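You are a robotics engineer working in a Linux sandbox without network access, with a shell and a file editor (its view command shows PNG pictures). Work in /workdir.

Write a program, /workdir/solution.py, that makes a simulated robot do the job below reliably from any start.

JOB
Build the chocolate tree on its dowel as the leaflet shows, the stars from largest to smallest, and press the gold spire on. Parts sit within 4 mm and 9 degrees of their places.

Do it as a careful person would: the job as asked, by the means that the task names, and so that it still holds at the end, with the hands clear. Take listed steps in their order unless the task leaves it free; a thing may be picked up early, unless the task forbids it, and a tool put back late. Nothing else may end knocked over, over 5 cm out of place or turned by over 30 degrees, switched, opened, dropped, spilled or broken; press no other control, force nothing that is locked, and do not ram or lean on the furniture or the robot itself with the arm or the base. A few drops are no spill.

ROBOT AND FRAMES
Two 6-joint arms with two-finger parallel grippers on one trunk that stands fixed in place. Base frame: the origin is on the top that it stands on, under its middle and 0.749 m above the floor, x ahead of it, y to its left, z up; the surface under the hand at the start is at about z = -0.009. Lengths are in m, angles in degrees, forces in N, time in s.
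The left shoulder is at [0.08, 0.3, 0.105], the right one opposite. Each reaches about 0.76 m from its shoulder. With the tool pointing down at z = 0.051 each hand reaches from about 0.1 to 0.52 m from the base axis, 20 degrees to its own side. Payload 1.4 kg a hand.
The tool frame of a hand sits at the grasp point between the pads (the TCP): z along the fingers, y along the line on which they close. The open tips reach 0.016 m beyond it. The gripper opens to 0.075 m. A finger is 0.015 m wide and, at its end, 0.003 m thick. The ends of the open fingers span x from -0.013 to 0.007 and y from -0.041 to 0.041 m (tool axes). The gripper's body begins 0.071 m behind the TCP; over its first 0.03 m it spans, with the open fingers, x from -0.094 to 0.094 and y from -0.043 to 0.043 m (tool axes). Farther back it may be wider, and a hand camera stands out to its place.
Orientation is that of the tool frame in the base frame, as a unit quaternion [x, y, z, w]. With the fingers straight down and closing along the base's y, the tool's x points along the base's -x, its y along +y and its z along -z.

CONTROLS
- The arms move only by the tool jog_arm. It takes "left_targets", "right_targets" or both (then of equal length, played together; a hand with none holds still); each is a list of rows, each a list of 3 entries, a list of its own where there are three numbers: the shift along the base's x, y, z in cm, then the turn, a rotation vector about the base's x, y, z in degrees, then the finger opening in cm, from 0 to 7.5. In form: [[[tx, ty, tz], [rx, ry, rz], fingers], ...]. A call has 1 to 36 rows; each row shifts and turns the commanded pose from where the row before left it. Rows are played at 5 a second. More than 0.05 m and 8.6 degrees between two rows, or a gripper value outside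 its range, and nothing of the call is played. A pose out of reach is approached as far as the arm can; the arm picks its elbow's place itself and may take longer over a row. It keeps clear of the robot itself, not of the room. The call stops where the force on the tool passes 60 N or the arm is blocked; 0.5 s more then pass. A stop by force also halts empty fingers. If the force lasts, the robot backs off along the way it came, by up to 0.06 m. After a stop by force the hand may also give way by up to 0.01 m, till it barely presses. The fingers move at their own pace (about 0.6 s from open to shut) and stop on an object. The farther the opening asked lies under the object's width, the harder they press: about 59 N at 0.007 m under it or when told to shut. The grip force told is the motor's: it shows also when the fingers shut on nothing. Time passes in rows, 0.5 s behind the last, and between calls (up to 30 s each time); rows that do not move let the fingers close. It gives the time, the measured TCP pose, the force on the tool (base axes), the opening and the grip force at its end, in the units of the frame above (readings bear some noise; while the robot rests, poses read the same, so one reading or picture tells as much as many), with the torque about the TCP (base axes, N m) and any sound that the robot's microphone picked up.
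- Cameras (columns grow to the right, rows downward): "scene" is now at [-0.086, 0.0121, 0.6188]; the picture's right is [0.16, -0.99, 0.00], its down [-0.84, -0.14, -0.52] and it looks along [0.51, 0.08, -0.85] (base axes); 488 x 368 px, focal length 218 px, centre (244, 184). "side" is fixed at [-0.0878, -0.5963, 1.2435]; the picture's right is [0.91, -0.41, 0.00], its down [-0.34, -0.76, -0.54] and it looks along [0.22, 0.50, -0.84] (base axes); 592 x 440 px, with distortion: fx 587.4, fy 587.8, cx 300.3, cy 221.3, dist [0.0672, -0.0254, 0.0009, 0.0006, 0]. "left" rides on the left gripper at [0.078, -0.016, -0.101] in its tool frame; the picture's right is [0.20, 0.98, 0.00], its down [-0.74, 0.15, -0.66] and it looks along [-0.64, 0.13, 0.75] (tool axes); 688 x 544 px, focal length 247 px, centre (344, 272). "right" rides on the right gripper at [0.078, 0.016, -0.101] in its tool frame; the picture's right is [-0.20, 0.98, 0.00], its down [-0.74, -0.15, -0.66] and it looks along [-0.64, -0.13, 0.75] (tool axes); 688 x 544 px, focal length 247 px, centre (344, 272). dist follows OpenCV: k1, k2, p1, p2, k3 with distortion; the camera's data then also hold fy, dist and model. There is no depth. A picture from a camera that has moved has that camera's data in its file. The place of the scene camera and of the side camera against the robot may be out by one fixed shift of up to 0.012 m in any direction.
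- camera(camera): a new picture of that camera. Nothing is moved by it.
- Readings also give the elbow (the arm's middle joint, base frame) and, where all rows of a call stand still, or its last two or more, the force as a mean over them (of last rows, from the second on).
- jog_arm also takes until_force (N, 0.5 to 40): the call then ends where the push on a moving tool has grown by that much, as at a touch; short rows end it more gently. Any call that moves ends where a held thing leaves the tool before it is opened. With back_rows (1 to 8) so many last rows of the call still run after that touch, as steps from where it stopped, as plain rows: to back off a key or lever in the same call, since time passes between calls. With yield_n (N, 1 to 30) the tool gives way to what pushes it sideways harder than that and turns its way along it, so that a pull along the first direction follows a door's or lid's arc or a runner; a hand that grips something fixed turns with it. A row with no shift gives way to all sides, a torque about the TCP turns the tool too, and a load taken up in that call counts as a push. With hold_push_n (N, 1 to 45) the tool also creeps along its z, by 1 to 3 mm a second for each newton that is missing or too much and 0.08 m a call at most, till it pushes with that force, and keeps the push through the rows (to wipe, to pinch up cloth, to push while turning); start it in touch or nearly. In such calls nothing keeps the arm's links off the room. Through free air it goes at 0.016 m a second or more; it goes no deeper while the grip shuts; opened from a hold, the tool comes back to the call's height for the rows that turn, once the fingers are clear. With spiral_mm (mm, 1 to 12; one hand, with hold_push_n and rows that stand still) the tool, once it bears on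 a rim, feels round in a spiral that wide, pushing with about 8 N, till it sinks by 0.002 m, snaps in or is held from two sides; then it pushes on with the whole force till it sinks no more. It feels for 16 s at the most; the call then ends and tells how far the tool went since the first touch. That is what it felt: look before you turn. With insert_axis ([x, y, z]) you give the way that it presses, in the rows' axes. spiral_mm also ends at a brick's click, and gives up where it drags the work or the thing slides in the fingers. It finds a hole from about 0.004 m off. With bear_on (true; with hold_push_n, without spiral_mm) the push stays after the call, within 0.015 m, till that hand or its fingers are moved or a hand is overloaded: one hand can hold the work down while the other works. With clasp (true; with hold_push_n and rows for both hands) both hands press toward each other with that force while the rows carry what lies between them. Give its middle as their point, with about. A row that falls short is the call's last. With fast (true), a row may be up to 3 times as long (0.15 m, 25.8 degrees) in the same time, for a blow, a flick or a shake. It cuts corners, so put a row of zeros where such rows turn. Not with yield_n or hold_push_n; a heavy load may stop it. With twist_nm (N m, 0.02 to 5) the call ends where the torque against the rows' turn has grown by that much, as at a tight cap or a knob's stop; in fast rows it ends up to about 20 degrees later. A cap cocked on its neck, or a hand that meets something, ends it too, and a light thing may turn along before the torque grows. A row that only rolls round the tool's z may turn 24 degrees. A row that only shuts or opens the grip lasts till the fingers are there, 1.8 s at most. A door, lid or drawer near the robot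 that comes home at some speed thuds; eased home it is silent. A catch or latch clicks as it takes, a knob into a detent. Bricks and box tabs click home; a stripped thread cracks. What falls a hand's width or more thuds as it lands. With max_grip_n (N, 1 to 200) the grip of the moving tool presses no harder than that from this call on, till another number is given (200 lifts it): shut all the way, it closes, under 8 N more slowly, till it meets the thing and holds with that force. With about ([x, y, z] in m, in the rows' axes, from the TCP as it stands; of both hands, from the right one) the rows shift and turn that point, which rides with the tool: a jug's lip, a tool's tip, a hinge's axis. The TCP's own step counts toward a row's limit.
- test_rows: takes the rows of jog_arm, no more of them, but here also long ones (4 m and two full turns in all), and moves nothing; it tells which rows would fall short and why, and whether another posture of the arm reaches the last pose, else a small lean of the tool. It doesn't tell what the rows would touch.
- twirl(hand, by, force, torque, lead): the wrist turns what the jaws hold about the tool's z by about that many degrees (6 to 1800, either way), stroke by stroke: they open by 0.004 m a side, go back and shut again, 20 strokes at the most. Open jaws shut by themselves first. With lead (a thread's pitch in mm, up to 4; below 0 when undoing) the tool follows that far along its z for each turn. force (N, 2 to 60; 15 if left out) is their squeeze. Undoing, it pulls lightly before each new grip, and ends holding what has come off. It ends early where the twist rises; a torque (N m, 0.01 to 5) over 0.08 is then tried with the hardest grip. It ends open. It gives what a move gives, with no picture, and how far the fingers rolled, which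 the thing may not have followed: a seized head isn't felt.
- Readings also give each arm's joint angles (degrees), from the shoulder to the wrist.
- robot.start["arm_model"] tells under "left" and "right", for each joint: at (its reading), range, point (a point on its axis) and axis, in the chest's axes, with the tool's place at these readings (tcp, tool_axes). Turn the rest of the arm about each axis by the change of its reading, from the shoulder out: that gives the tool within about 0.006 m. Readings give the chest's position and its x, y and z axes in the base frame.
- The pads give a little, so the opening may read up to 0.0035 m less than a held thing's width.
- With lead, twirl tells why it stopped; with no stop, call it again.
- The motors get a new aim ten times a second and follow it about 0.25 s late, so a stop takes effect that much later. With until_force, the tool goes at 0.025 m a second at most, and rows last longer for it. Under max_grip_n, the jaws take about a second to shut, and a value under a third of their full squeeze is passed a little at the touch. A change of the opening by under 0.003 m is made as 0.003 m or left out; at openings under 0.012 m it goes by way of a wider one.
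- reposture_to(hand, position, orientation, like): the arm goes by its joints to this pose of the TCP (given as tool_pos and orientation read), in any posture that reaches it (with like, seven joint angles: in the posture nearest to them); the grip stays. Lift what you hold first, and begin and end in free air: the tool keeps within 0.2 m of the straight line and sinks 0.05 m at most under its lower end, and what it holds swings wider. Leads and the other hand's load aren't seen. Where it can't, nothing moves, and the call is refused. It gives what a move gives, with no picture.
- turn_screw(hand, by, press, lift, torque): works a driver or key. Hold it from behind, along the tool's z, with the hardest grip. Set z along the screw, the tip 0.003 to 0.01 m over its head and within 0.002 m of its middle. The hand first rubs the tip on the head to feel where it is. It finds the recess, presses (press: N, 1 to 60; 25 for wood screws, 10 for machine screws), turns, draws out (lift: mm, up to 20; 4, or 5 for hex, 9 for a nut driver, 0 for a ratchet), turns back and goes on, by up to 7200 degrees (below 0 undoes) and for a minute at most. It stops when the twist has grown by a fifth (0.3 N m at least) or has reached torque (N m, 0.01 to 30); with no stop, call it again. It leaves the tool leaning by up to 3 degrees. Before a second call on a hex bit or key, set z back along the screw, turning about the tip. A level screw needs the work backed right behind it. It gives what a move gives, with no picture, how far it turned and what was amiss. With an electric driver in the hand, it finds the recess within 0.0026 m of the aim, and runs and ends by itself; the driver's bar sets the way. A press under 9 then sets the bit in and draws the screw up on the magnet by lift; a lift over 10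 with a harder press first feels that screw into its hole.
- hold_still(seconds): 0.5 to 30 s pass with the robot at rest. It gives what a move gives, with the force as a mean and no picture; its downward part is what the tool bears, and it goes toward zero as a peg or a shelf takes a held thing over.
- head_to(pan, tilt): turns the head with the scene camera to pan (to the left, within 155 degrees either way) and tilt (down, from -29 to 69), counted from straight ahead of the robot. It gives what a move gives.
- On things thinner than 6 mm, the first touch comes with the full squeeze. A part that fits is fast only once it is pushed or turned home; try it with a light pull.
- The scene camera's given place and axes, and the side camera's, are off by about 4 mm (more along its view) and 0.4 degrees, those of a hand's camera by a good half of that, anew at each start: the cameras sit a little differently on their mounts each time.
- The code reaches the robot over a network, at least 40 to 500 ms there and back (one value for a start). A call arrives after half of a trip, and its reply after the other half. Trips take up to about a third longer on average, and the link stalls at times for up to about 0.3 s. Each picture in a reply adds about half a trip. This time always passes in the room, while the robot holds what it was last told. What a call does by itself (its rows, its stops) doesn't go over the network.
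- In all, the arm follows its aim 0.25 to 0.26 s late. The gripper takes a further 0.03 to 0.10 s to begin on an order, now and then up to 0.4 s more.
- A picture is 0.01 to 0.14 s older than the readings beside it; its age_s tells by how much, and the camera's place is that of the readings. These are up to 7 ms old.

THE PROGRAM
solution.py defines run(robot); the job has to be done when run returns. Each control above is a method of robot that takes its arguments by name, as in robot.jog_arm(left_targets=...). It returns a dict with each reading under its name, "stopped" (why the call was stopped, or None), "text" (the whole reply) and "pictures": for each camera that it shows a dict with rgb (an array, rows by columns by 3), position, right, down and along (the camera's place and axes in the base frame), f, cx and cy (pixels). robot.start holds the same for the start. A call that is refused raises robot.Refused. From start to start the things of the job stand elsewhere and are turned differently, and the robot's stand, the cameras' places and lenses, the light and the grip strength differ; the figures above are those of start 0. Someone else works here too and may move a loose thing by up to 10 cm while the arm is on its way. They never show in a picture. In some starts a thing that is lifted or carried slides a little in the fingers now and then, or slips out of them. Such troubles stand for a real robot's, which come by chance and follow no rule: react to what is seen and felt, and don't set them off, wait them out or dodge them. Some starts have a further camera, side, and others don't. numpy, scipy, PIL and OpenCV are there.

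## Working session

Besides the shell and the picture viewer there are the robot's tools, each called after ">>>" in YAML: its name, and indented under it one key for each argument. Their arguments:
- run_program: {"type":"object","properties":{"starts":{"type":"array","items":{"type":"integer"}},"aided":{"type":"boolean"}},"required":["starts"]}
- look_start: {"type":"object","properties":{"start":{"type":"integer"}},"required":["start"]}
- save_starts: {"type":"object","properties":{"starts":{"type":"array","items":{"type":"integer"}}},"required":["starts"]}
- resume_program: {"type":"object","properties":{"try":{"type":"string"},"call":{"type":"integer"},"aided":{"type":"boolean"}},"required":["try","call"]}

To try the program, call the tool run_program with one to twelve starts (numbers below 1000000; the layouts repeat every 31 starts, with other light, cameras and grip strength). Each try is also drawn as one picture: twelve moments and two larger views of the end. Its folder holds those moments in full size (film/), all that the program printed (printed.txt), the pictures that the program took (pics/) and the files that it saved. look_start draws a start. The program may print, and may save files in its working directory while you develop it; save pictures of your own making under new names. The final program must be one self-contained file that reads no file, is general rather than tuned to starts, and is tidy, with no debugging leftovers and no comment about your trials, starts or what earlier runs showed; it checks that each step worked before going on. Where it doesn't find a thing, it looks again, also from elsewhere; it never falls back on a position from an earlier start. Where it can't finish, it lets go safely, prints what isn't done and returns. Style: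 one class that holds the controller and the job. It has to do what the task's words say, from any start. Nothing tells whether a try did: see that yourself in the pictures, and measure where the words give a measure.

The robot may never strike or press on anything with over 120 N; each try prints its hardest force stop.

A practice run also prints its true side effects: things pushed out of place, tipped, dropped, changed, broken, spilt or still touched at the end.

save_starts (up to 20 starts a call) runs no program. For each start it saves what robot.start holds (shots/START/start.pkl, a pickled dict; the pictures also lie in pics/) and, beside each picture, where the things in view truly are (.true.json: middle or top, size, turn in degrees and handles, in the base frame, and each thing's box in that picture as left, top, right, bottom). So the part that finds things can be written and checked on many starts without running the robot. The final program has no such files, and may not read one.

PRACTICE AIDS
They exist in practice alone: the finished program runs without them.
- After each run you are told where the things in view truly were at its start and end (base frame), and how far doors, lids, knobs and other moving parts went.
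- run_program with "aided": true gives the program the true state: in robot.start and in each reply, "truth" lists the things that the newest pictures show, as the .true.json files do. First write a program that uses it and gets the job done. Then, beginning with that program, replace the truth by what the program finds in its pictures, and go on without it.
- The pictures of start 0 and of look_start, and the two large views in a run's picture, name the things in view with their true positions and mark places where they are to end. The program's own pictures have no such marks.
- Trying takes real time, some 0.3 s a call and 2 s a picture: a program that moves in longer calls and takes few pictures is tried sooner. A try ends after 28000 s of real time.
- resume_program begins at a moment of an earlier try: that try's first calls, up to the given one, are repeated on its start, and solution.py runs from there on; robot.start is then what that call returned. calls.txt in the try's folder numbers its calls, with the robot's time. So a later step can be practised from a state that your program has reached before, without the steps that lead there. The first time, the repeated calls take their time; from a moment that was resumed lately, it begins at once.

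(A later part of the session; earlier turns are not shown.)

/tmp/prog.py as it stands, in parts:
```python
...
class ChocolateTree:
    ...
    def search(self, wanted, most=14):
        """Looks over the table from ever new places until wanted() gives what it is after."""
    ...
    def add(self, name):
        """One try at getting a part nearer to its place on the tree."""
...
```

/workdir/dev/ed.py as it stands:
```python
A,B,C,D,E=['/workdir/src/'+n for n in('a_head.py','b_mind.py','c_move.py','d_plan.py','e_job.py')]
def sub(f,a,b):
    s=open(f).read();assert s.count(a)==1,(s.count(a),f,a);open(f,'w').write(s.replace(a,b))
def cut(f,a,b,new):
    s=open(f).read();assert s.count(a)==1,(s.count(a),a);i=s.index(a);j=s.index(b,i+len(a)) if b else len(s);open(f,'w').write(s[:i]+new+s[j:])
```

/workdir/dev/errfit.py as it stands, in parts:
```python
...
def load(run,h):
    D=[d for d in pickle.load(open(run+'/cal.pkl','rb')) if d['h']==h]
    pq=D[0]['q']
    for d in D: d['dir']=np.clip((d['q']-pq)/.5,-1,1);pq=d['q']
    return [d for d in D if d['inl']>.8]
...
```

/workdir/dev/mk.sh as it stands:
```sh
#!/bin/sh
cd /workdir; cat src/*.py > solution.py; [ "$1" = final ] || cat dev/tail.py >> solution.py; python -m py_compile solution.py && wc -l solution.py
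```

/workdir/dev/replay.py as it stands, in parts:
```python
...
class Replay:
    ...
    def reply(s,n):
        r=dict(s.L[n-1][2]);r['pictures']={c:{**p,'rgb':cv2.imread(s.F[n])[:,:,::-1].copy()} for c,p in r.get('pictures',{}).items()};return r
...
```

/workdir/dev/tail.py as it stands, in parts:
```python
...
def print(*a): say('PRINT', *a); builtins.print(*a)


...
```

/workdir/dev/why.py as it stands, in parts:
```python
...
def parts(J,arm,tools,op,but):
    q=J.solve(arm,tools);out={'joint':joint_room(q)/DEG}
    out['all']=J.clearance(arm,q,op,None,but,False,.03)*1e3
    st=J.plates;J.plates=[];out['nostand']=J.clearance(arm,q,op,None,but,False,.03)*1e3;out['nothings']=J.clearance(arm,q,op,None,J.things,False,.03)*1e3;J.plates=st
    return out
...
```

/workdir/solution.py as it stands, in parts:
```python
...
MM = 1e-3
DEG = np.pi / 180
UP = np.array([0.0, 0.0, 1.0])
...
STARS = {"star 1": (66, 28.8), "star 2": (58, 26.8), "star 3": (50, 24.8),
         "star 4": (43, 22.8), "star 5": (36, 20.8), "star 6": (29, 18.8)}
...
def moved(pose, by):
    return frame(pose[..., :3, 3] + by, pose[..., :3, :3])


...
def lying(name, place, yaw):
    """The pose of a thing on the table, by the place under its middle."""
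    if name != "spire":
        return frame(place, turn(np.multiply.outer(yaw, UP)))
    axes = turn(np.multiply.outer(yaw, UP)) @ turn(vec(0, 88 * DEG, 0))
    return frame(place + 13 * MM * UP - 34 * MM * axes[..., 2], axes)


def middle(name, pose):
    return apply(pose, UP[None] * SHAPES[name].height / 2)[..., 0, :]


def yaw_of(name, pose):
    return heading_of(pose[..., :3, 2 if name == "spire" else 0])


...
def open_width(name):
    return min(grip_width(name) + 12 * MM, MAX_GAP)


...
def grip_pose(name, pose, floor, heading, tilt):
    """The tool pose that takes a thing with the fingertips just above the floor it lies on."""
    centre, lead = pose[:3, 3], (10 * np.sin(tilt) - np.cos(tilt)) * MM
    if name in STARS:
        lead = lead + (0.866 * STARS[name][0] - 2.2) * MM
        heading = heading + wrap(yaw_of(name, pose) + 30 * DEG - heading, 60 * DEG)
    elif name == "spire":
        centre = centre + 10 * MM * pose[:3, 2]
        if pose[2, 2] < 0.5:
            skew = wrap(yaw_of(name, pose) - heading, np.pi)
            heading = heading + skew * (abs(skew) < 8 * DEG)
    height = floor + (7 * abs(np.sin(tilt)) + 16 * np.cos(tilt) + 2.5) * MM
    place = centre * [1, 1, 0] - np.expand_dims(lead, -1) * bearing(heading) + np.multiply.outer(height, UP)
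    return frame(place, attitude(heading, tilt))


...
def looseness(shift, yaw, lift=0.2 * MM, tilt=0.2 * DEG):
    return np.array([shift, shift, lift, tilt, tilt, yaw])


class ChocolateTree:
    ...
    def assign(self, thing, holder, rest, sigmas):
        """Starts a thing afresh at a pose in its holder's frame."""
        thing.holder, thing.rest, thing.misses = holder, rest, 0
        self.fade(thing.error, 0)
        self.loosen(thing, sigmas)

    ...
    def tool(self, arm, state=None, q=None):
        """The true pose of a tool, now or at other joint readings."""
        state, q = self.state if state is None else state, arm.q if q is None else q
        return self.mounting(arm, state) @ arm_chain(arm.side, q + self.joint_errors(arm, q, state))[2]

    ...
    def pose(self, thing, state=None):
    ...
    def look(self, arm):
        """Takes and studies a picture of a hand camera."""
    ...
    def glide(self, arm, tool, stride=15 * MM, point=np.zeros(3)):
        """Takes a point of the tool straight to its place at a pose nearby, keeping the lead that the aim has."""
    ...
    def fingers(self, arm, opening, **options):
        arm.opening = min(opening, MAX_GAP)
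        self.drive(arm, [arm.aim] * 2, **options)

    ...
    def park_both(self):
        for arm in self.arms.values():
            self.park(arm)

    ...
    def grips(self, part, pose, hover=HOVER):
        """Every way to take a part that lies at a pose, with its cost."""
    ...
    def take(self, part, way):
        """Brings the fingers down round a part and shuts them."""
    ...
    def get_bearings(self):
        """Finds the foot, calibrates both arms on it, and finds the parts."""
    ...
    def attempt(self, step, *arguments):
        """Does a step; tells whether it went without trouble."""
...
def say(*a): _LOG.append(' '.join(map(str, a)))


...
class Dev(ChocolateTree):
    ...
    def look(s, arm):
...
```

>>> run_program:
  starts: [0,16,7,9]
  aided: true

```text
start 0: the program ran to its end; ended at 513 s after 292 calls; force stops 0; side effects: none; picture: runs/022_start0/film.png
truly, at the start (base frame, m): marble tree foot middle [0.32, 0.118, 0.094], turned -64.0 degrees; chocolate trunk middle [0.288, -0.029, 0.004], turned -113.0 degrees; chocolate star middle [0.533, -0.142, -0.003], turned -158.0 degrees; white chocolate ring middle [0.215, -0.08, -0.002], turned 97.0 degrees; chocolate star middle [0.374, 0.404, -0.003], turned -86.0 degrees; white chocolate ring middle [0.453, 0.098, -0.002], turned 10.0 degrees; chocolate star middle [0.21, 0.465, -0.003], turned 109.0 degrees; white chocolate ring middle [0.416, -0.136, -0.002], turned 171.0 degrees; chocolate star middle [0.222, -0.166, -0.003], turned 36.0 degrees; white chocolate ring middle [0.372, -0.263, -0.002], turned 44.0 degrees; chocolate star middle [0.087, 0.161, -0.003], turned -155.0 degrees; white chocolate ring middle [0.39, 0.555, -0.002],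 turned -32.0 degrees; chocolate star middle [0.389, -0.344, -0.003], turned -57.0 degrees; gold spire middle [0.478, 0.166, 0.005], turned -25.0 degrees; chocolate tree leaflet middle [0.619, 0.388, 0.124], turned -86.0 degrees
truly, at the end (base frame, m): marble tree foot middle [0.32, 0.118, 0.094], turned -64.0 degrees; chocolate trunk middle [0.288, -0.029, 0.004], turned -113.0 degrees; chocolate star middle [0.607, -0.151, -0.003], turned -161.0 degrees; white chocolate ring middle [0.215, -0.08, -0.002], turned 97.0 degrees; chocolate star middle [0.377, 0.411, -0.003], turned -86.0 degrees; white chocolate ring middle [0.453, 0.098, -0.002], turned 10.0 degrees; chocolate star middle [0.21, 0.465, -0.003], turned 109.0 degrees; white chocolate ring middle [0.416, -0.136, -0.002], turned 171.0 degrees; chocolate star middle [0.224, -0.17, -0.003], turned 36.0 degrees; white chocolate ring middle [0.372, -0.263, -0.002], turned 44.0 degrees; chocolate star middle [0.087, 0.161, -0.003], turned -155.0 degrees; white chocolate ring middle [0.39, 0.555, -0.002], turned -32.0 degrees; chocolate star middle [0.394, -0.344, -0.003], turned -56.0 degrees; gold spire middle [0.478, 0.166, 0.005], turned -25.0 degrees; chocolate tree leaflet middle [0.619, 0.388, 0.124], turned -86.0 degrees
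stack 0 snapped False calls 292 pics 63 clock 513.4 cpu 24

start 16: the program ran to its end; ended at 441 s after 297 calls; force stops 0; side effects: tr star0 on the floor; tr star0 was dropped, not set down; tr star1 was dropped, not set down; picture: runs/022_start16/film.png
truly, at the start (base frame, m): marble tree foot middle [0.346, 0.091, 0.1], turned -81.0 degrees; chocolate trunk middle [0.224, 0.153, 0.01], turned 87.0 degrees; chocolate star middle [0.621, -0.132, 0.003], turned -111.0 degrees; white chocolate ring middle [0.265, 0.224, 0.004], turned 87.0 degrees; chocolate star middle [0.296, 0.379, 0.003], turned 35.0 degrees; white chocolate ring middle [0.448, -0.082, 0.004], turned 107.0 degrees; chocolate star middle [0.445, 0.291, 0.003], turned 94.0 degrees; white chocolate ring middle [0.296, -0.194, 0.004], turned 142.0 degrees; chocolate star middle [0.559, 0.034, 0.003], turned -51.0 degrees; white chocolate ring middle [0.365, -0.243, 0.004], turned 132.0 degrees; chocolate star middle [0.495, 0.422, 0.003], turned 114.0 degrees; white chocolate ring middle [0.373, -0.058, 0.004], turned -124.0 degrees; chocolate star middle [0.197, 0.057, 0.003], turned -111.0 degrees; gold spire middle [0.409, -0.148, 0.01], turned 120.0 degrees; chocolate tree leaflet middle [0.653, 0.313, 0.129], turned -93.0 degrees
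truly, at the end (base frame, m): marble tree foot middle [0.346, 0.091, 0.1], turned -81.0 degrees; chocolate trunk middle [0.224, 0.153, 0.01], turned 87.0 degrees; chocolate star middle [0.665, -0.863, -0.737], turned -90.0 degrees; white chocolate ring middle [0.265, 0.224, 0.004], turned 87.0 degrees; chocolate star middle [0.135, 0.684, 0.003], turned -111.0 degrees; white chocolate ring middle [0.448, -0.082, 0.004], turned 107.0 degrees; chocolate star middle [0.445, 0.291, 0.003], turned 94.0 degrees; white chocolate ring middle [0.296, -0.194, 0.004], turned 142.0 degrees; chocolate star middle [0.613, -0.004, 0.003], turned -52.0 degrees; white chocolate ring middle [0.365, -0.243, 0.004], turned 132.0 degrees; chocolate star middle [0.495, 0.422, 0.003], turned 114.0 degrees; white chocolate ring middle [0.373, -0.058, 0.004], turned -124.0 degrees; chocolate star middle [0.342, 0.292, 0.003], turned -8.0 degrees; gold spire middle [0.409, -0.148, 0.01], turned 120.0 degrees
stack 0 snapped False calls 297 pics 56 clock 441.2 cpu 40

start 7: the program ran to its end; ended at 507 s after 270 calls; force stops 0; side effects: none; picture: runs/022_start7/film.png
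truly, at the start (base frame, m): marble tree foot middle [0.41, 0.102, 0.097], turned -166.0 degrees; chocolate trunk middle [0.272, 0.278, 0.007], turned 114.0 degrees; chocolate star middle [0.241, -0.266, 0.0], turned -13.0 degrees; white chocolate ring middle [0.426, 0.369, 0.001], turned 114.0 degrees; chocolate star middle [0.555, 0.243, 0.0], turned -149.0 degrees; white chocolate ring middle [0.184, 0.155, 0.001], turned 78.0 degrees; chocolate star middle [0.396, 0.478, 0.0], turned -50.0 degrees; white chocolate ring middle [0.473, -0.132, 0.001], turned -122.0 degrees; chocolate star middle [0.267, -0.02, 0.0], turned -168.0 degrees; white chocolate ring middle [0.438, -0.081, 0.001], turned 25.0 degrees; chocolate star middle [0.628, 0.383, 0.0], turned 140.0 degrees; white chocolate ring middle [0.607, 0.112, 0.001], turned 63.0 degrees; chocolate star middle [0.12, -0.145, 0.0], turned 58.0 degrees; gold spire middle [0.508, -0.039, 0.008], turned 69.0 degrees; chocolate tree leaflet middle [0.789, 0.092, 0.127], turned -136.0 degrees
truly, at the end (base frame, m): marble tree foot middle [0.408, 0.103, 0.097], turned -165.0 degrees; chocolate trunk middle [0.272, 0.278, 0.007], turned 114.0 degrees; chocolate star middle [0.666, 0.189, 0.0], turned 38.0 degrees; white chocolate ring middle [0.426, 0.369, 0.001], turned 114.0 degrees; chocolate star middle [0.532, 0.25, 0.0], turned -160.0 degrees; white chocolate ring middle [0.184, 0.155, 0.001], turned 78.0 degrees; chocolate star middle [0.396, 0.478, 0.0], turned -50.0 degrees; white chocolate ring middle [0.473, -0.132, 0.001], turned -122.0 degrees; chocolate star middle [0.264, -0.014, 0.0], turned -167.0 degrees; white chocolate ring middle [0.438, -0.081, 0.001], turned 25.0 degrees; chocolate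 star middle [0.628, 0.383, 0.0], turned 140.0 degrees; white chocolate ring middle [0.607, 0.112, 0.001], turned 63.0 degrees; chocolate star middle [0.119, -0.145, 0.0], turned 58.0 degrees; gold spire middle [0.508, -0.039, 0.008], turned 69.0 degrees
stack 0 snapped False calls 270 pics 59 clock 506.6 cpu 24

start 9: the program ran to its end; ended at 479 s after 261 calls; force stops 0; side effects: none; picture: runs/022_start9/film.png
truly, at the start (base frame, m): marble tree foot middle [0.299, 0.092, 0.098], turned -179.0 degrees; chocolate trunk middle [0.359, 0.489, 0.007], turned 98.0 degrees; chocolate star middle [0.535, -0.162, 0.0], turned 145.0 degrees; white chocolate ring middle [0.495, 0.126, 0.001], turned 122.0 degrees; chocolate star middle [0.25, 0.284, 0.0], turned -5.0 degrees; white chocolate ring middle [0.276, -0.178, 0.001], turned -75.0 degrees; chocolate star middle [0.44, 0.292, 0.0], turned 172.0 degrees; white chocolate ring middle [0.331, -0.184, 0.001], turned 131.0 degrees; chocolate star middle [0.416, -0.327, 0.0], turned 173.0 degrees; white chocolate ring middle [0.271, -0.053, 0.001], turned 141.0 degrees; chocolate star middle [0.514, 0.431, 0.0], turned 113.0 degrees; white chocolate ring middle [0.482, 0.054, 0.001], turned 73.0 degrees; chocolate star middle [0.144, -0.171, 0.0], turned -145.0 degrees; gold spire middle [0.548, -0.022, 0.008], turned -180.0 degrees; chocolate tree leaflet middle [0.676, 0.233, 0.127], turned -93.0 degrees
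truly, at the end (base frame, m): marble tree foot middle [0.299, 0.092, 0.098], turned -179.0 degrees; chocolate trunk middle [0.359, 0.489, 0.007], turned 98.0 degrees; chocolate star middle [0.543, -0.155, 0.0], turned 147.0 degrees; white chocolate ring middle [0.495, 0.126, 0.001], turned 122.0 degrees; chocolate star middle [0.25, 0.284, 0.0], turned -5.0 degrees; white chocolate ring middle [0.276, -0.178, 0.001], turned -75.0 degrees; chocolate star middle [0.44, 0.292, 0.0], turned 172.0 degrees; white chocolate ring middle [0.331, -0.184, 0.001], turned 131.0 degrees; chocolate star middle [0.416, -0.324, 0.0], turned 172.0 degrees; white chocolate ring middle [0.271, -0.053, 0.001], turned 141.0 degrees; chocolate star middle [0.514, 0.431, 0.0], turned 113.0 degrees; white chocolate ring middle [0.482, 0.054, 0.001], turned 73.0 degrees; chocolate star middle [0.137, -0.173, 0.0], turned -148.0 degrees; gold spire middle [0.548, -0.022, 0.008], turned -180.0 degrees
stack 0 snapped False calls 261 pics 53 clock 478.5 cpu 22
```

```bash
cd /workdir; for d in runs/022_*; do echo $d; grep ^EXP $d/dev.txt | cut -c5-200; done
```

```text
runs/022_start0
star 1 (45, 0, 7, 1) trouble the star 1 isn't where it was
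star 1 tilt 45 push 2.5 F 7 dz -0.6 moved 5.0 of 2.2 gap 58.4/58.2 N 8.4 | droop 3 up 49 est p2.1 q0.81 | droop 3 up 48 est p2.7 q0.83
star 1 (45, 2.5, 4, 0) trouble the star 1 slipped out of the fingers
star 1 (50, 2.5, 7, 1) trouble the star 1 slipped out of the fingers
star 1 tilt 40 push 2.5 F 7 dz -0.3 moved 5.5 of 3.2 gap 57.5/57.7 N 7.9 | droop 2 up 47 est p1.4 q0.85 | droop 2 up 48 est p2.1 q0.83
star 1 tilt 30 push 2.5 F 7 dz -1.0 moved 5.1 of 2.3 gap 57.3/56.9 N 5.2 | droop 1 up 46 est p0.8 q0.87
star 1 (15, 2.5, 7, 0) trouble min() iterable argument is empty
star 2 tilt 45 push 2.5 F 7 dz -0.0 moved 8.5 of 2.9 gap 53.6/53.9 N 9.6 | droop 2 up 48 est p-0.0 q0.00 | droop 2 up 47 est p-0.0 q0.00
star 4 tilt 45 push 2.5 F 7 dz -0.1 moved 5.0 of 2.1 gap 44.7/44.7 N 7.9 | droop 2 up 47 est p0.9 q0.72 | droop 3 up 48 est p2.3 q0.66
star 6 tilt 45 push 2.5 F 7 dz -0.2 moved 5.4 of 2.2 gap 32.3/33.1 N 7.7 | droop 0 up 49 est p-0.8 q0.82 | droop 1 up 48 est p-0.7 q0.86
runs/022_start16
star 1 tilt 45 push 0 F 7 dz -0.5 moved 4.2 of 0.7 gap 58.4/58.2 N 7.6 | droop 3 up 47 est p2.8 q0.65 | droop 5 up 46 est p4.5 q0.62
star 1 (45, 2.5, 7, 1) trouble the star 1 slipped out of the fingers
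star 1 (45, 2.5, 4, 0) trouble the star 1 slipped out of the fingers
star 1 (50, 2.5, 7, 1) trouble the star 1 slipped out of the fingers
star 1 (40, 2.5, 7, 1) trouble the star 1 slipped out of the fingers
star 2 (45, 2.5, 7, 1) trouble the star 2 slipped out of the fingers
star 4 (45, 2.5, 7, 1) trouble the star 4 isn't where it was
star 6 (45, 2.5, 7, 1) trouble the star 6 slipped out of the fingers
runs/022_start7
star 1 tilt 45 push 0 F 7 dz -0.7 moved 5.9 of -2.4 gap 58.5/58.2 N 8.2 | droop 2 up 45 est p0.6 q0.71 | droop 3 up 46 est p1.4 q0.70
star 1 (45, 2.5, 7, 1) trouble the star 1 slipped out of the fingers
star 1 tilt 45 push 2.5 F 4 dz -1.4 moved 8.2 of -0.1 gap 58.1/58.2 N 8.1 | droop 3 up 45 est p1.1 q0.68
star 1 (50, 2.5, 7, 1) trouble min() iterable argument is empty
star 1 (40, 2.5, 7, 1) trouble the star 1 slipped out of the fingers
star 1 (30, 2.5, 7, 0) trouble a pose is out of the left arm's reach
star 2 (45, 2.5, 7, 1) trouble the star 2 slipped out of the fingers
star 4 tilt 45 push 2.5 F 7 dz 0.2 moved 6.1 of 3.2 gap 44.9/44.7 N 4.5 | droop 0 up 50 est p0.2 q0.76 | droop 0 up 51 est p0.4 q0.78
star 6 (45, 2.5, 7, 1) trouble the star 6 slipped out of the fingers
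runs/022_start9
star 1 (45, 0, 7, 1) trouble the star 1 slipped out of the fingers
star 1 tilt 45 push 2.5 F 7 dz -0.2 moved 5.8 of 2.8 gap 58.0/58.2 N 5.3 | droop 3 up 48 est p2.2 q0.83 | droop 4 up 48 est p3.0 q0.81
star 1 (45, 2.5, 4, 0) trouble the star 1 slipped out of the fingers
star 1 (50, 2.5, 7, 1) trouble min() iterable argument is empty
star 1 tilt 40 push 2.5 F 7 dz -0.4 moved 8.0 of 2.8 gap 57.4/57.7 N 5.5 | droop 6 up 47 est p4.8 q0.81 | droop 0 up 0 est p4.8 q0.00
star 1 (40, 2.5, 7, 1) trouble the star 1 slipped out of the fingers
star 1 tilt 30 push 2.5 F 7 dz -0.1 moved 6.0 of 2.5 gap 56.6/56.9 N 5.2 | droop 1 up 48 est p-0.3 q0.86
star 1 tilt 15 push 2.5 F 7 dz 0.5 moved 5.9 of 2.2 gap 56.1/55.9 N 6.2 | droop 18 up 41 est p16.4 q0.83
star 2 (45, 2.5, 7, 1) trouble min() iterable argument is empty
star 4 (45, 2.5, 7, 1) trouble the star 4 slipped out of the fingers
star 6 tilt 45 push 2.5 F 7 dz -0.6 moved 5.8 of 2.0 gap 31.1/33.1 N 8.8 | droop 0 up 49 est p-0.0 q0.61 | droop 2 up 49 est p1.8 q0.64
```

```bash
cd /workdir/dev; cat > slips.py <<'E'
import pickle,glob,sys,re
for d in sorted(sum([glob.glob('/workdir/runs/%s'%a) for a in sys.argv[1:]],[])):
    s,L=pickle.load(open(d+'/log.pkl','rb'));g=0;t0=0;ng=0
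    for i,(n,k,r) in enumerate(L):
        if k.get('max_grip_n',99)<12: g=i;t0=r['clock'];ng+=1
        if 'left the tool' in (r.get('stopped') or ''):
            a='left' if 'left_targets' in k else 'right';p=next(x[2] for x in L[i-1::-1] if a+'_finger_gap' in x[2])
            print(d[14:],i+1,'grip#',ng,'calls since',i-g,'t %.0f'%(r['clock']-t0),re.search(r'row \d+',r['stopped'])[0],'of',len(k[a+'_targets']),'z %.0f->%.0f'%(p[a+'_tool_pos'][2]*1e3,r[a+'_tool_pos'][2]*1e3),'gap %.1f N %.1f'%(p[a+'_finger_gap']*1e3,p[a+'_gripper_force']),'heard' in r['text'])
E
python slips.py '022_*' '021_*'; python - <<'E'
import pickle
for st in (0,7,9,16):
    s,L=pickle.load(open('/workdir/runs/022_start%d/log.pkl'%st,'rb'));seen=set()
    for i,(n,k,r) in enumerate(L):
        for t in r.get('truth') or []:
            if 'star' in t['name'] and t['tilt']>30 and (t['size'][0],t['tilt']) not in seen: seen.add((t['size'][0],t['tilt']));print(st,i+1,t['size'],t['centre'],t['tilt'])
E
```

```text
021_start0 395 grip# 13 calls since 2 t 3 row 4 of 4 z 5->29 gap 58.2 N 7.6 False
021_start16 90 grip# 1 calls since 2 t 3 row 4 of 4 z 20->43 gap 69.6 N 2.9 False
022_start0 120 grip# 2 calls since 3 t 3 row 7 of 7 z 1->49 gap 58.4 N 6.6 False
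022_start0 146 grip# 3 calls since 3 t 3 row 6 of 7 z -1->43 gap 58.4 N 7.4 False
022_start16 107 grip# 2 calls since 5 t 5 row 1 of 1 z 65->72 gap 57.4 N 0.0 False
022_start16 137 grip# 3 calls since 5 t 6 row 1 of 1 z 61->67 gap 58.0 N 7.0 False
022_start16 168 grip# 4 calls since 4 t 5 row 1 of 1 z 57->69 gap 58.6 N 8.4 False
022_start16 196 grip# 5 calls since 10 t 14 row 9 of 27 z 288->271 gap 57.6 N 8.8 True
022_start16 236 grip# 6 calls since 8 t 10 row 8 of 14 z 288->150 gap 53.4 N 8.0 True
022_start16 292 grip# 7 calls since 9 t 13 row 10 of 22 z 290->210 gap 32.0 N 8.3 True
022_start7 108 grip# 2 calls since 5 t 6 row 1 of 1 z 89->96 gap 58.1 N 6.4 False
022_start7 165 grip# 4 calls since 10 t 23 row 19 of 25 z 310->340 gap 58.1 N 9.2 True
022_start7 216 grip# 6 calls since 3 t 4 row 7 of 7 z 36->80 gap 51.7 N 6.0 False
022_start9 64 grip# 1 calls since 3 t 4 row 7 of 7 z 8->56 gap 58.0 N 4.7 False
022_start9 111 grip# 3 calls since 3 t 4 row 6 of 7 z 9->55 gap 57.3 N 3.1 False
022_start9 146 grip# 4 calls since 15 t 47 row 1 of 7 z 61->60 gap 0.0 N 22.1 False
16 196 [0.132, 0.117, 0.012] [0.612, -0.801, -0.646] 91
16 236 [0.116, 0.103, 0.012] [0.135, 0.684, 0.003] 180
```

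```bash
cd /workdir/dev; python - <<'E'
from ed import *
sub(A,"lead = lead + (0.866 * STARS[name][0] - 2.2) * MM","lead = lead + (0.866 * STARS[name][0] - 0.7) * MM")
sub(A,"height = floor + (7 * abs(np.sin(tilt)) + 16 * np.cos(tilt) + 2.5) * MM","height = floor + (7 * abs(np.sin(tilt)) + 16 * np.cos(tilt) + (0.3 if name in STARS else 1.5)) * MM")
E
cat > x6.py <<'E'

class Dev(Dev):
    def run(s):
        s.get_bearings()
        for k, seq in ((1, ((2, 40), (2, 40), (3, 40), (3, 40))), (3, ((1.5, 40), (0, 8), (2.5, 40), (0, 8), (3.5, 40), (3.5, 40))), (5, ((3, 40), (3, 40), (6, 40), (6, 40))), (7, ((4, 12), (4, 17), (4, 27), (4, 40))), (9, ((2, 17), (2, 17), (0, 6), (0, 6))), (11, ((0, 8), (0, 8), (0, 8)))):
            part = s.parts[k]; s.target = part; s.seq = seq
            if part.holder is s.table: s.attempt(s.one, part)

    def grasp(s, arm, part):
        o = ['EXP', part.name]
        def gap(t): o.append('%s %.1f/%.0f' % (t, arm.gap * 1e3, s.reply[arm.name + '_gripper_force']))
        s.fingers(arm, 0, max_grip_n=7); gap(''); s.fingers(arm, 0); gap(''); s.fingers(arm, 0); gap(''); g = arm.gap
        for d, f in s.seq:
            s.fingers(arm, g - d * MM if d else 0, max_grip_n=f); gap('[%s,%s]' % (d, f))
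        say(*o); return True

    def one(s, part):
        s.park_both(); spot = middle(part.name, s.pose(part)) * [1, 1, 0]; yaw = yaw_of(part.name, s.pose(part))
        way = min(s.grips(part, s.pose(part)), key=lambda w: w.cost + 3 * (w.tilt - .6) ** 2); arm = way.arm
        s.take(part, way); arm.load = None
        s.assign(part, s.table, lying(part.name, spot, yaw), looseness(2 * MM, 3 * DEG))
        s.fingers(arm, open_width(part.name)); s.glide(arm, moved(s.tool(arm), .05 * UP)); s.look(arm)
E
./mk.sh; cat x6.py >> ../solution.py
```

```text
1932 solution.py
```

>>> run_program:
  starts: [9,16,40]
  aided: true

```text
start 9: the program ran to its end; ended at 293 s after 190 calls; force stops 0; side effects: tr star0 broken; tr star1 broken; tr star2 broken; picture: runs/023_start9/film.png
truly, at the start (base frame, m): marble tree foot middle [0.299, 0.092, 0.098], turned -179.0 degrees; chocolate trunk middle [0.359, 0.489, 0.007], turned 98.0 degrees; chocolate star middle [0.535, -0.162, 0.0], turned 145.0 degrees; white chocolate ring middle [0.495, 0.126, 0.001], turned 122.0 degrees; chocolate star middle [0.25, 0.284, 0.0], turned -5.0 degrees; white chocolate ring middle [0.276, -0.178, 0.001], turned -75.0 degrees; chocolate star middle [0.44, 0.292, 0.0], turned 172.0 degrees; white chocolate ring middle [0.331, -0.184, 0.001], turned 131.0 degrees; chocolate star middle [0.416, -0.327, 0.0], turned 173.0 degrees; white chocolate ring middle [0.271, -0.053, 0.001], turned 141.0 degrees; chocolate star middle [0.514, 0.431, 0.0], turned 113.0 degrees; white chocolate ring middle [0.482, 0.054, 0.001], turned 73.0 degrees; chocolate star middle [0.144, -0.171, 0.0], turned -145.0 degrees; gold spire middle [0.548, -0.022, 0.008], turned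 -180.0 degrees; chocolate tree leaflet middle [0.676, 0.233, 0.127], turned -93.0 degrees
truly, at the end (base frame, m): marble tree foot middle [0.299, 0.092, 0.098], turned -179.0 degrees; chocolate trunk middle [0.359, 0.489, 0.007], turned 98.0 degrees; chocolate star middle [0.536, -0.162, 0.0], turned 145.0 degrees; white chocolate ring middle [0.495, 0.126, 0.001], turned 122.0 degrees; chocolate star middle [0.25, 0.285, 0.0], turned -4.0 degrees; white chocolate ring middle [0.276, -0.178, 0.001], turned -75.0 degrees; chocolate star middle [0.44, 0.292, 0.0], turned 172.0 degrees; white chocolate ring middle [0.331, -0.184, 0.001], turned 131.0 degrees; chocolate star middle [0.416, -0.327, 0.0], turned 172.0 degrees; white chocolate ring middle [0.271, -0.053, 0.001], turned 141.0 degrees; chocolate star middle [0.514, 0.432, 0.0], turned 112.0 degrees; white chocolate ring middle [0.482, 0.054, 0.001], turned 73.0 degrees; chocolate star middle [0.143, -0.171, 0.0], turned -145.0 degrees; gold spire middle [0.548, -0.022, 0.008], turned -180.0 degrees
Trouble: the right arm was stopped: stopped in row 2 (right hand): the held thing left the tool; the commanded pose is now the measured one.
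Trouble: the left arm was stopped: stopped in row 2 (left hand): the held thing left the tool; the commanded pose is now the measured one.
stack 0 snapped False calls 190 pics 34 clock 292.4 cpu 18

start 16: the program ran to its end; ended at 264 s after 213 calls; force stops 0; side effects: none; picture: runs/023_start16/film.png
truly, at the start (base frame, m): marble tree foot middle [0.346, 0.091, 0.1], turned -81.0 degrees; chocolate trunk middle [0.224, 0.153, 0.01], turned 87.0 degrees; chocolate star middle [0.621, -0.132, 0.003], turned -111.0 degrees; white chocolate ring middle [0.265, 0.224, 0.004], turned 87.0 degrees; chocolate star middle [0.296, 0.379, 0.003], turned 35.0 degrees; white chocolate ring middle [0.448, -0.082, 0.004], turned 107.0 degrees; chocolate star middle [0.445, 0.291, 0.003], turned 94.0 degrees; white chocolate ring middle [0.296, -0.194, 0.004], turned 142.0 degrees; chocolate star middle [0.559, 0.034, 0.003], turned -51.0 degrees; white chocolate ring middle [0.365, -0.243, 0.004], turned 132.0 degrees; chocolate star middle [0.495, 0.422, 0.003], turned 114.0 degrees; white chocolate ring middle [0.373, -0.058, 0.004], turned -124.0 degrees; chocolate star middle [0.197, 0.057, 0.003], turned -111.0 degrees; gold spire middle [0.409, -0.148, 0.01], turned 120.0 degrees; chocolate tree leaflet middle [0.653, 0.313, 0.129], turned -93.0 degrees
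truly, at the end (base frame, m): marble tree foot middle [0.391, 0.149, 0.1], turned -81.0 degrees; chocolate trunk middle [0.224, 0.153, 0.01], turned 87.0 degrees; chocolate star middle [0.623, -0.132, 0.003], turned -110.0 degrees; white chocolate ring middle [0.265, 0.224, 0.004], turned 87.0 degrees; chocolate star middle [0.297, 0.379, 0.003], turned 36.0 degrees; white chocolate ring middle [0.448, -0.082, 0.004], turned 107.0 degrees; chocolate star middle [0.445, 0.291, 0.003], turned 94.0 degrees; white chocolate ring middle [0.296, -0.194, 0.004], turned 142.0 degrees; chocolate star middle [0.559, 0.034, 0.003], turned -52.0 degrees; white chocolate ring middle [0.365, -0.243, 0.004], turned 132.0 degrees; chocolate star middle [0.496, 0.422, 0.003], turned 115.0 degrees; white chocolate ring middle [0.373, -0.058, 0.004], turned -124.0 degrees; chocolate star middle [0.197, 0.056, 0.003], turned -111.0 degrees; gold spire middle [0.409, -0.148, 0.01], turned 120.0 degrees
stack 0 snapped False calls 213 pics 36 clock 263.6 cpu 16

start 40: the program ran to its end; ended at 291 s after 203 calls; force stops 0; side effects: none; picture: runs/023_start40/film.png
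truly, at the start (base frame, m): marble tree foot middle [0.299, 0.092, 0.098], turned -179.0 degrees; chocolate trunk middle [0.359, 0.489, 0.007], turned 98.0 degrees; chocolate star middle [0.535, -0.162, 0.0], turned 145.0 degrees; white chocolate ring middle [0.495, 0.126, 0.001], turned 122.0 degrees; chocolate star middle [0.25, 0.284, 0.0], turned -5.0 degrees; white chocolate ring middle [0.276, -0.178, 0.001], turned -75.0 degrees; chocolate star middle [0.44, 0.292, 0.0], turned 172.0 degrees; white chocolate ring middle [0.331, -0.184, 0.001], turned 131.0 degrees; chocolate star middle [0.416, -0.327, 0.0], turned 173.0 degrees; white chocolate ring middle [0.271, -0.053, 0.001], turned 141.0 degrees; chocolate star middle [0.514, 0.431, 0.0], turned 113.0 degrees; white chocolate ring middle [0.482, 0.054, 0.001], turned 73.0 degrees; chocolate star middle [0.144, -0.171, 0.0], turned -145.0 degrees; gold spire middle [0.548, -0.022, 0.008], turned -180.0 degrees; chocolate tree leaflet middle [0.676, 0.233, 0.127], turned -93.0 degrees
truly, at the end (base frame, m): marble tree foot middle [0.299, 0.092, 0.098], turned -179.0 degrees; chocolate trunk middle [0.359, 0.489, 0.007], turned 98.0 degrees; chocolate star middle [0.536, -0.162, 0.0], turned 145.0 degrees; white chocolate ring middle [0.495, 0.126, 0.001], turned 122.0 degrees; chocolate star middle [0.25, 0.284, 0.0], turned -5.0 degrees; white chocolate ring middle [0.276, -0.178, 0.001], turned -75.0 degrees; chocolate star middle [0.44, 0.292, 0.0], turned 172.0 degrees; white chocolate ring middle [0.331, -0.184, 0.001], turned 131.0 degrees; chocolate star middle [0.417, -0.327, 0.0], turned 173.0 degrees; white chocolate ring middle [0.271, -0.053, 0.001], turned 141.0 degrees; chocolate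 star middle [0.514, 0.431, 0.0], turned 113.0 degrees; white chocolate ring middle [0.482, 0.054, 0.001], turned 73.0 degrees; chocolate star middle [0.143, -0.171, 0.0], turned -146.0 degrees; gold spire middle [0.548, -0.022, 0.008], turned -180.0 degrees
stack 0 snapped False calls 203 pics 36 clock 290.2 cpu 15
```

```bash
cd /workdir; for d in runs/023_*; do echo $d; grep ^EXP $d/dev.txt | cut -c5-200; done
```

```text
runs/023_start16
star 1  69.1/7  69.1/7  69.1/8 [2,40] 68.6/15 [2,40] 68.6/14 [3,40] 68.6/14 [3,40] 68.6/14
star 2  61.1/7  61.1/7  61.1/6 [1.5,40] 61.1/7 [0,8] 61.1/7 [2.5,40] 60.5/14 [0,8] 61.0/9 [3.5,40] 60.2/19 [3.5,40] 60.2/18
star 3  53.2/7  53.2/7  53.2/6 [3,40] 52.4/18 [3,40] 52.4/18 [6,40] 50.6/25 [6,40] 50.6/24
star 4  46.1/7  46.1/7  46.1/8 [4,12] 45.8/10 [4,17] 45.5/15 [4,27] 45.2/23 [4,40] 45.2/22
star 5  39.4/5  39.4/5  39.4/5 [2,17] 38.8/14 [2,17] 38.8/13 [0,6] 39.1/8 [0,6] 39.1/8
star 6  32.2/7  32.2/7  32.2/7 [0,8] 32.2/7 [0,8] 32.2/7 [0,8] 32.2/7
runs/023_start40
star 1  69.5/9  69.5/10  69.5/9 [2,40] 69.1/16 [2,40] 69.1/16 [3,40] 68.9/22 [3,40] 68.9/22
star 2  61.6/9  61.6/9  61.6/9 [1.5,40] 61.6/9 [0,8] 61.6/8 [2.5,40] 61.0/21 [0,8] 61.4/9 [3.5,40] 61.0/24 [3.5,40] 61.0/25
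star 3  53.6/8  53.6/8  53.6/8 [3,40] 52.8/25 [3,40] 52.8/25 [6,40] 52.7/35 [6,40] 52.7/35
star 4  46.6/7  46.6/8  46.6/8 [4,12] 46.6/8 [4,17] 46.2/15 [4,27] 45.8/28 [4,40] 45.8/28
star 5  39.4/10  39.4/9  39.4/10 [2,17] 39.0/16 [2,17] 39.0/16 [0,6] 39.4/8 [0,6] 39.4/8
star 6  32.5/7  32.5/7  32.5/7 [0,8] 32.5/7 [0,8] 32.5/7 [0,8] 32.5/7
runs/023_start9
star 1  64.3/0  63.1/6  63.1/6 [2,40] 61.7/8 [2,40] 61.7/8 [3,40] 60.8/12 [3,40] 60.8/12
star 4  45.9/6  45.9/6  45.9/5 [4,12] 45.2/8 [4,17] 43.3/12 [4,27] 43.3/12 [4,40] 43.3/12
star 5  38.2/9  38.2/8  38.2/8 [2,17] 37.0/9 [2,17] 37.0/10 [0,6] 37.0/10 [0,6] 37.0/10
star 6  31.9/6  31.9/6  31.9/6 [0,8] 31.9/6 [0,8] 31.9/6 [0,8] 31.9/6
```

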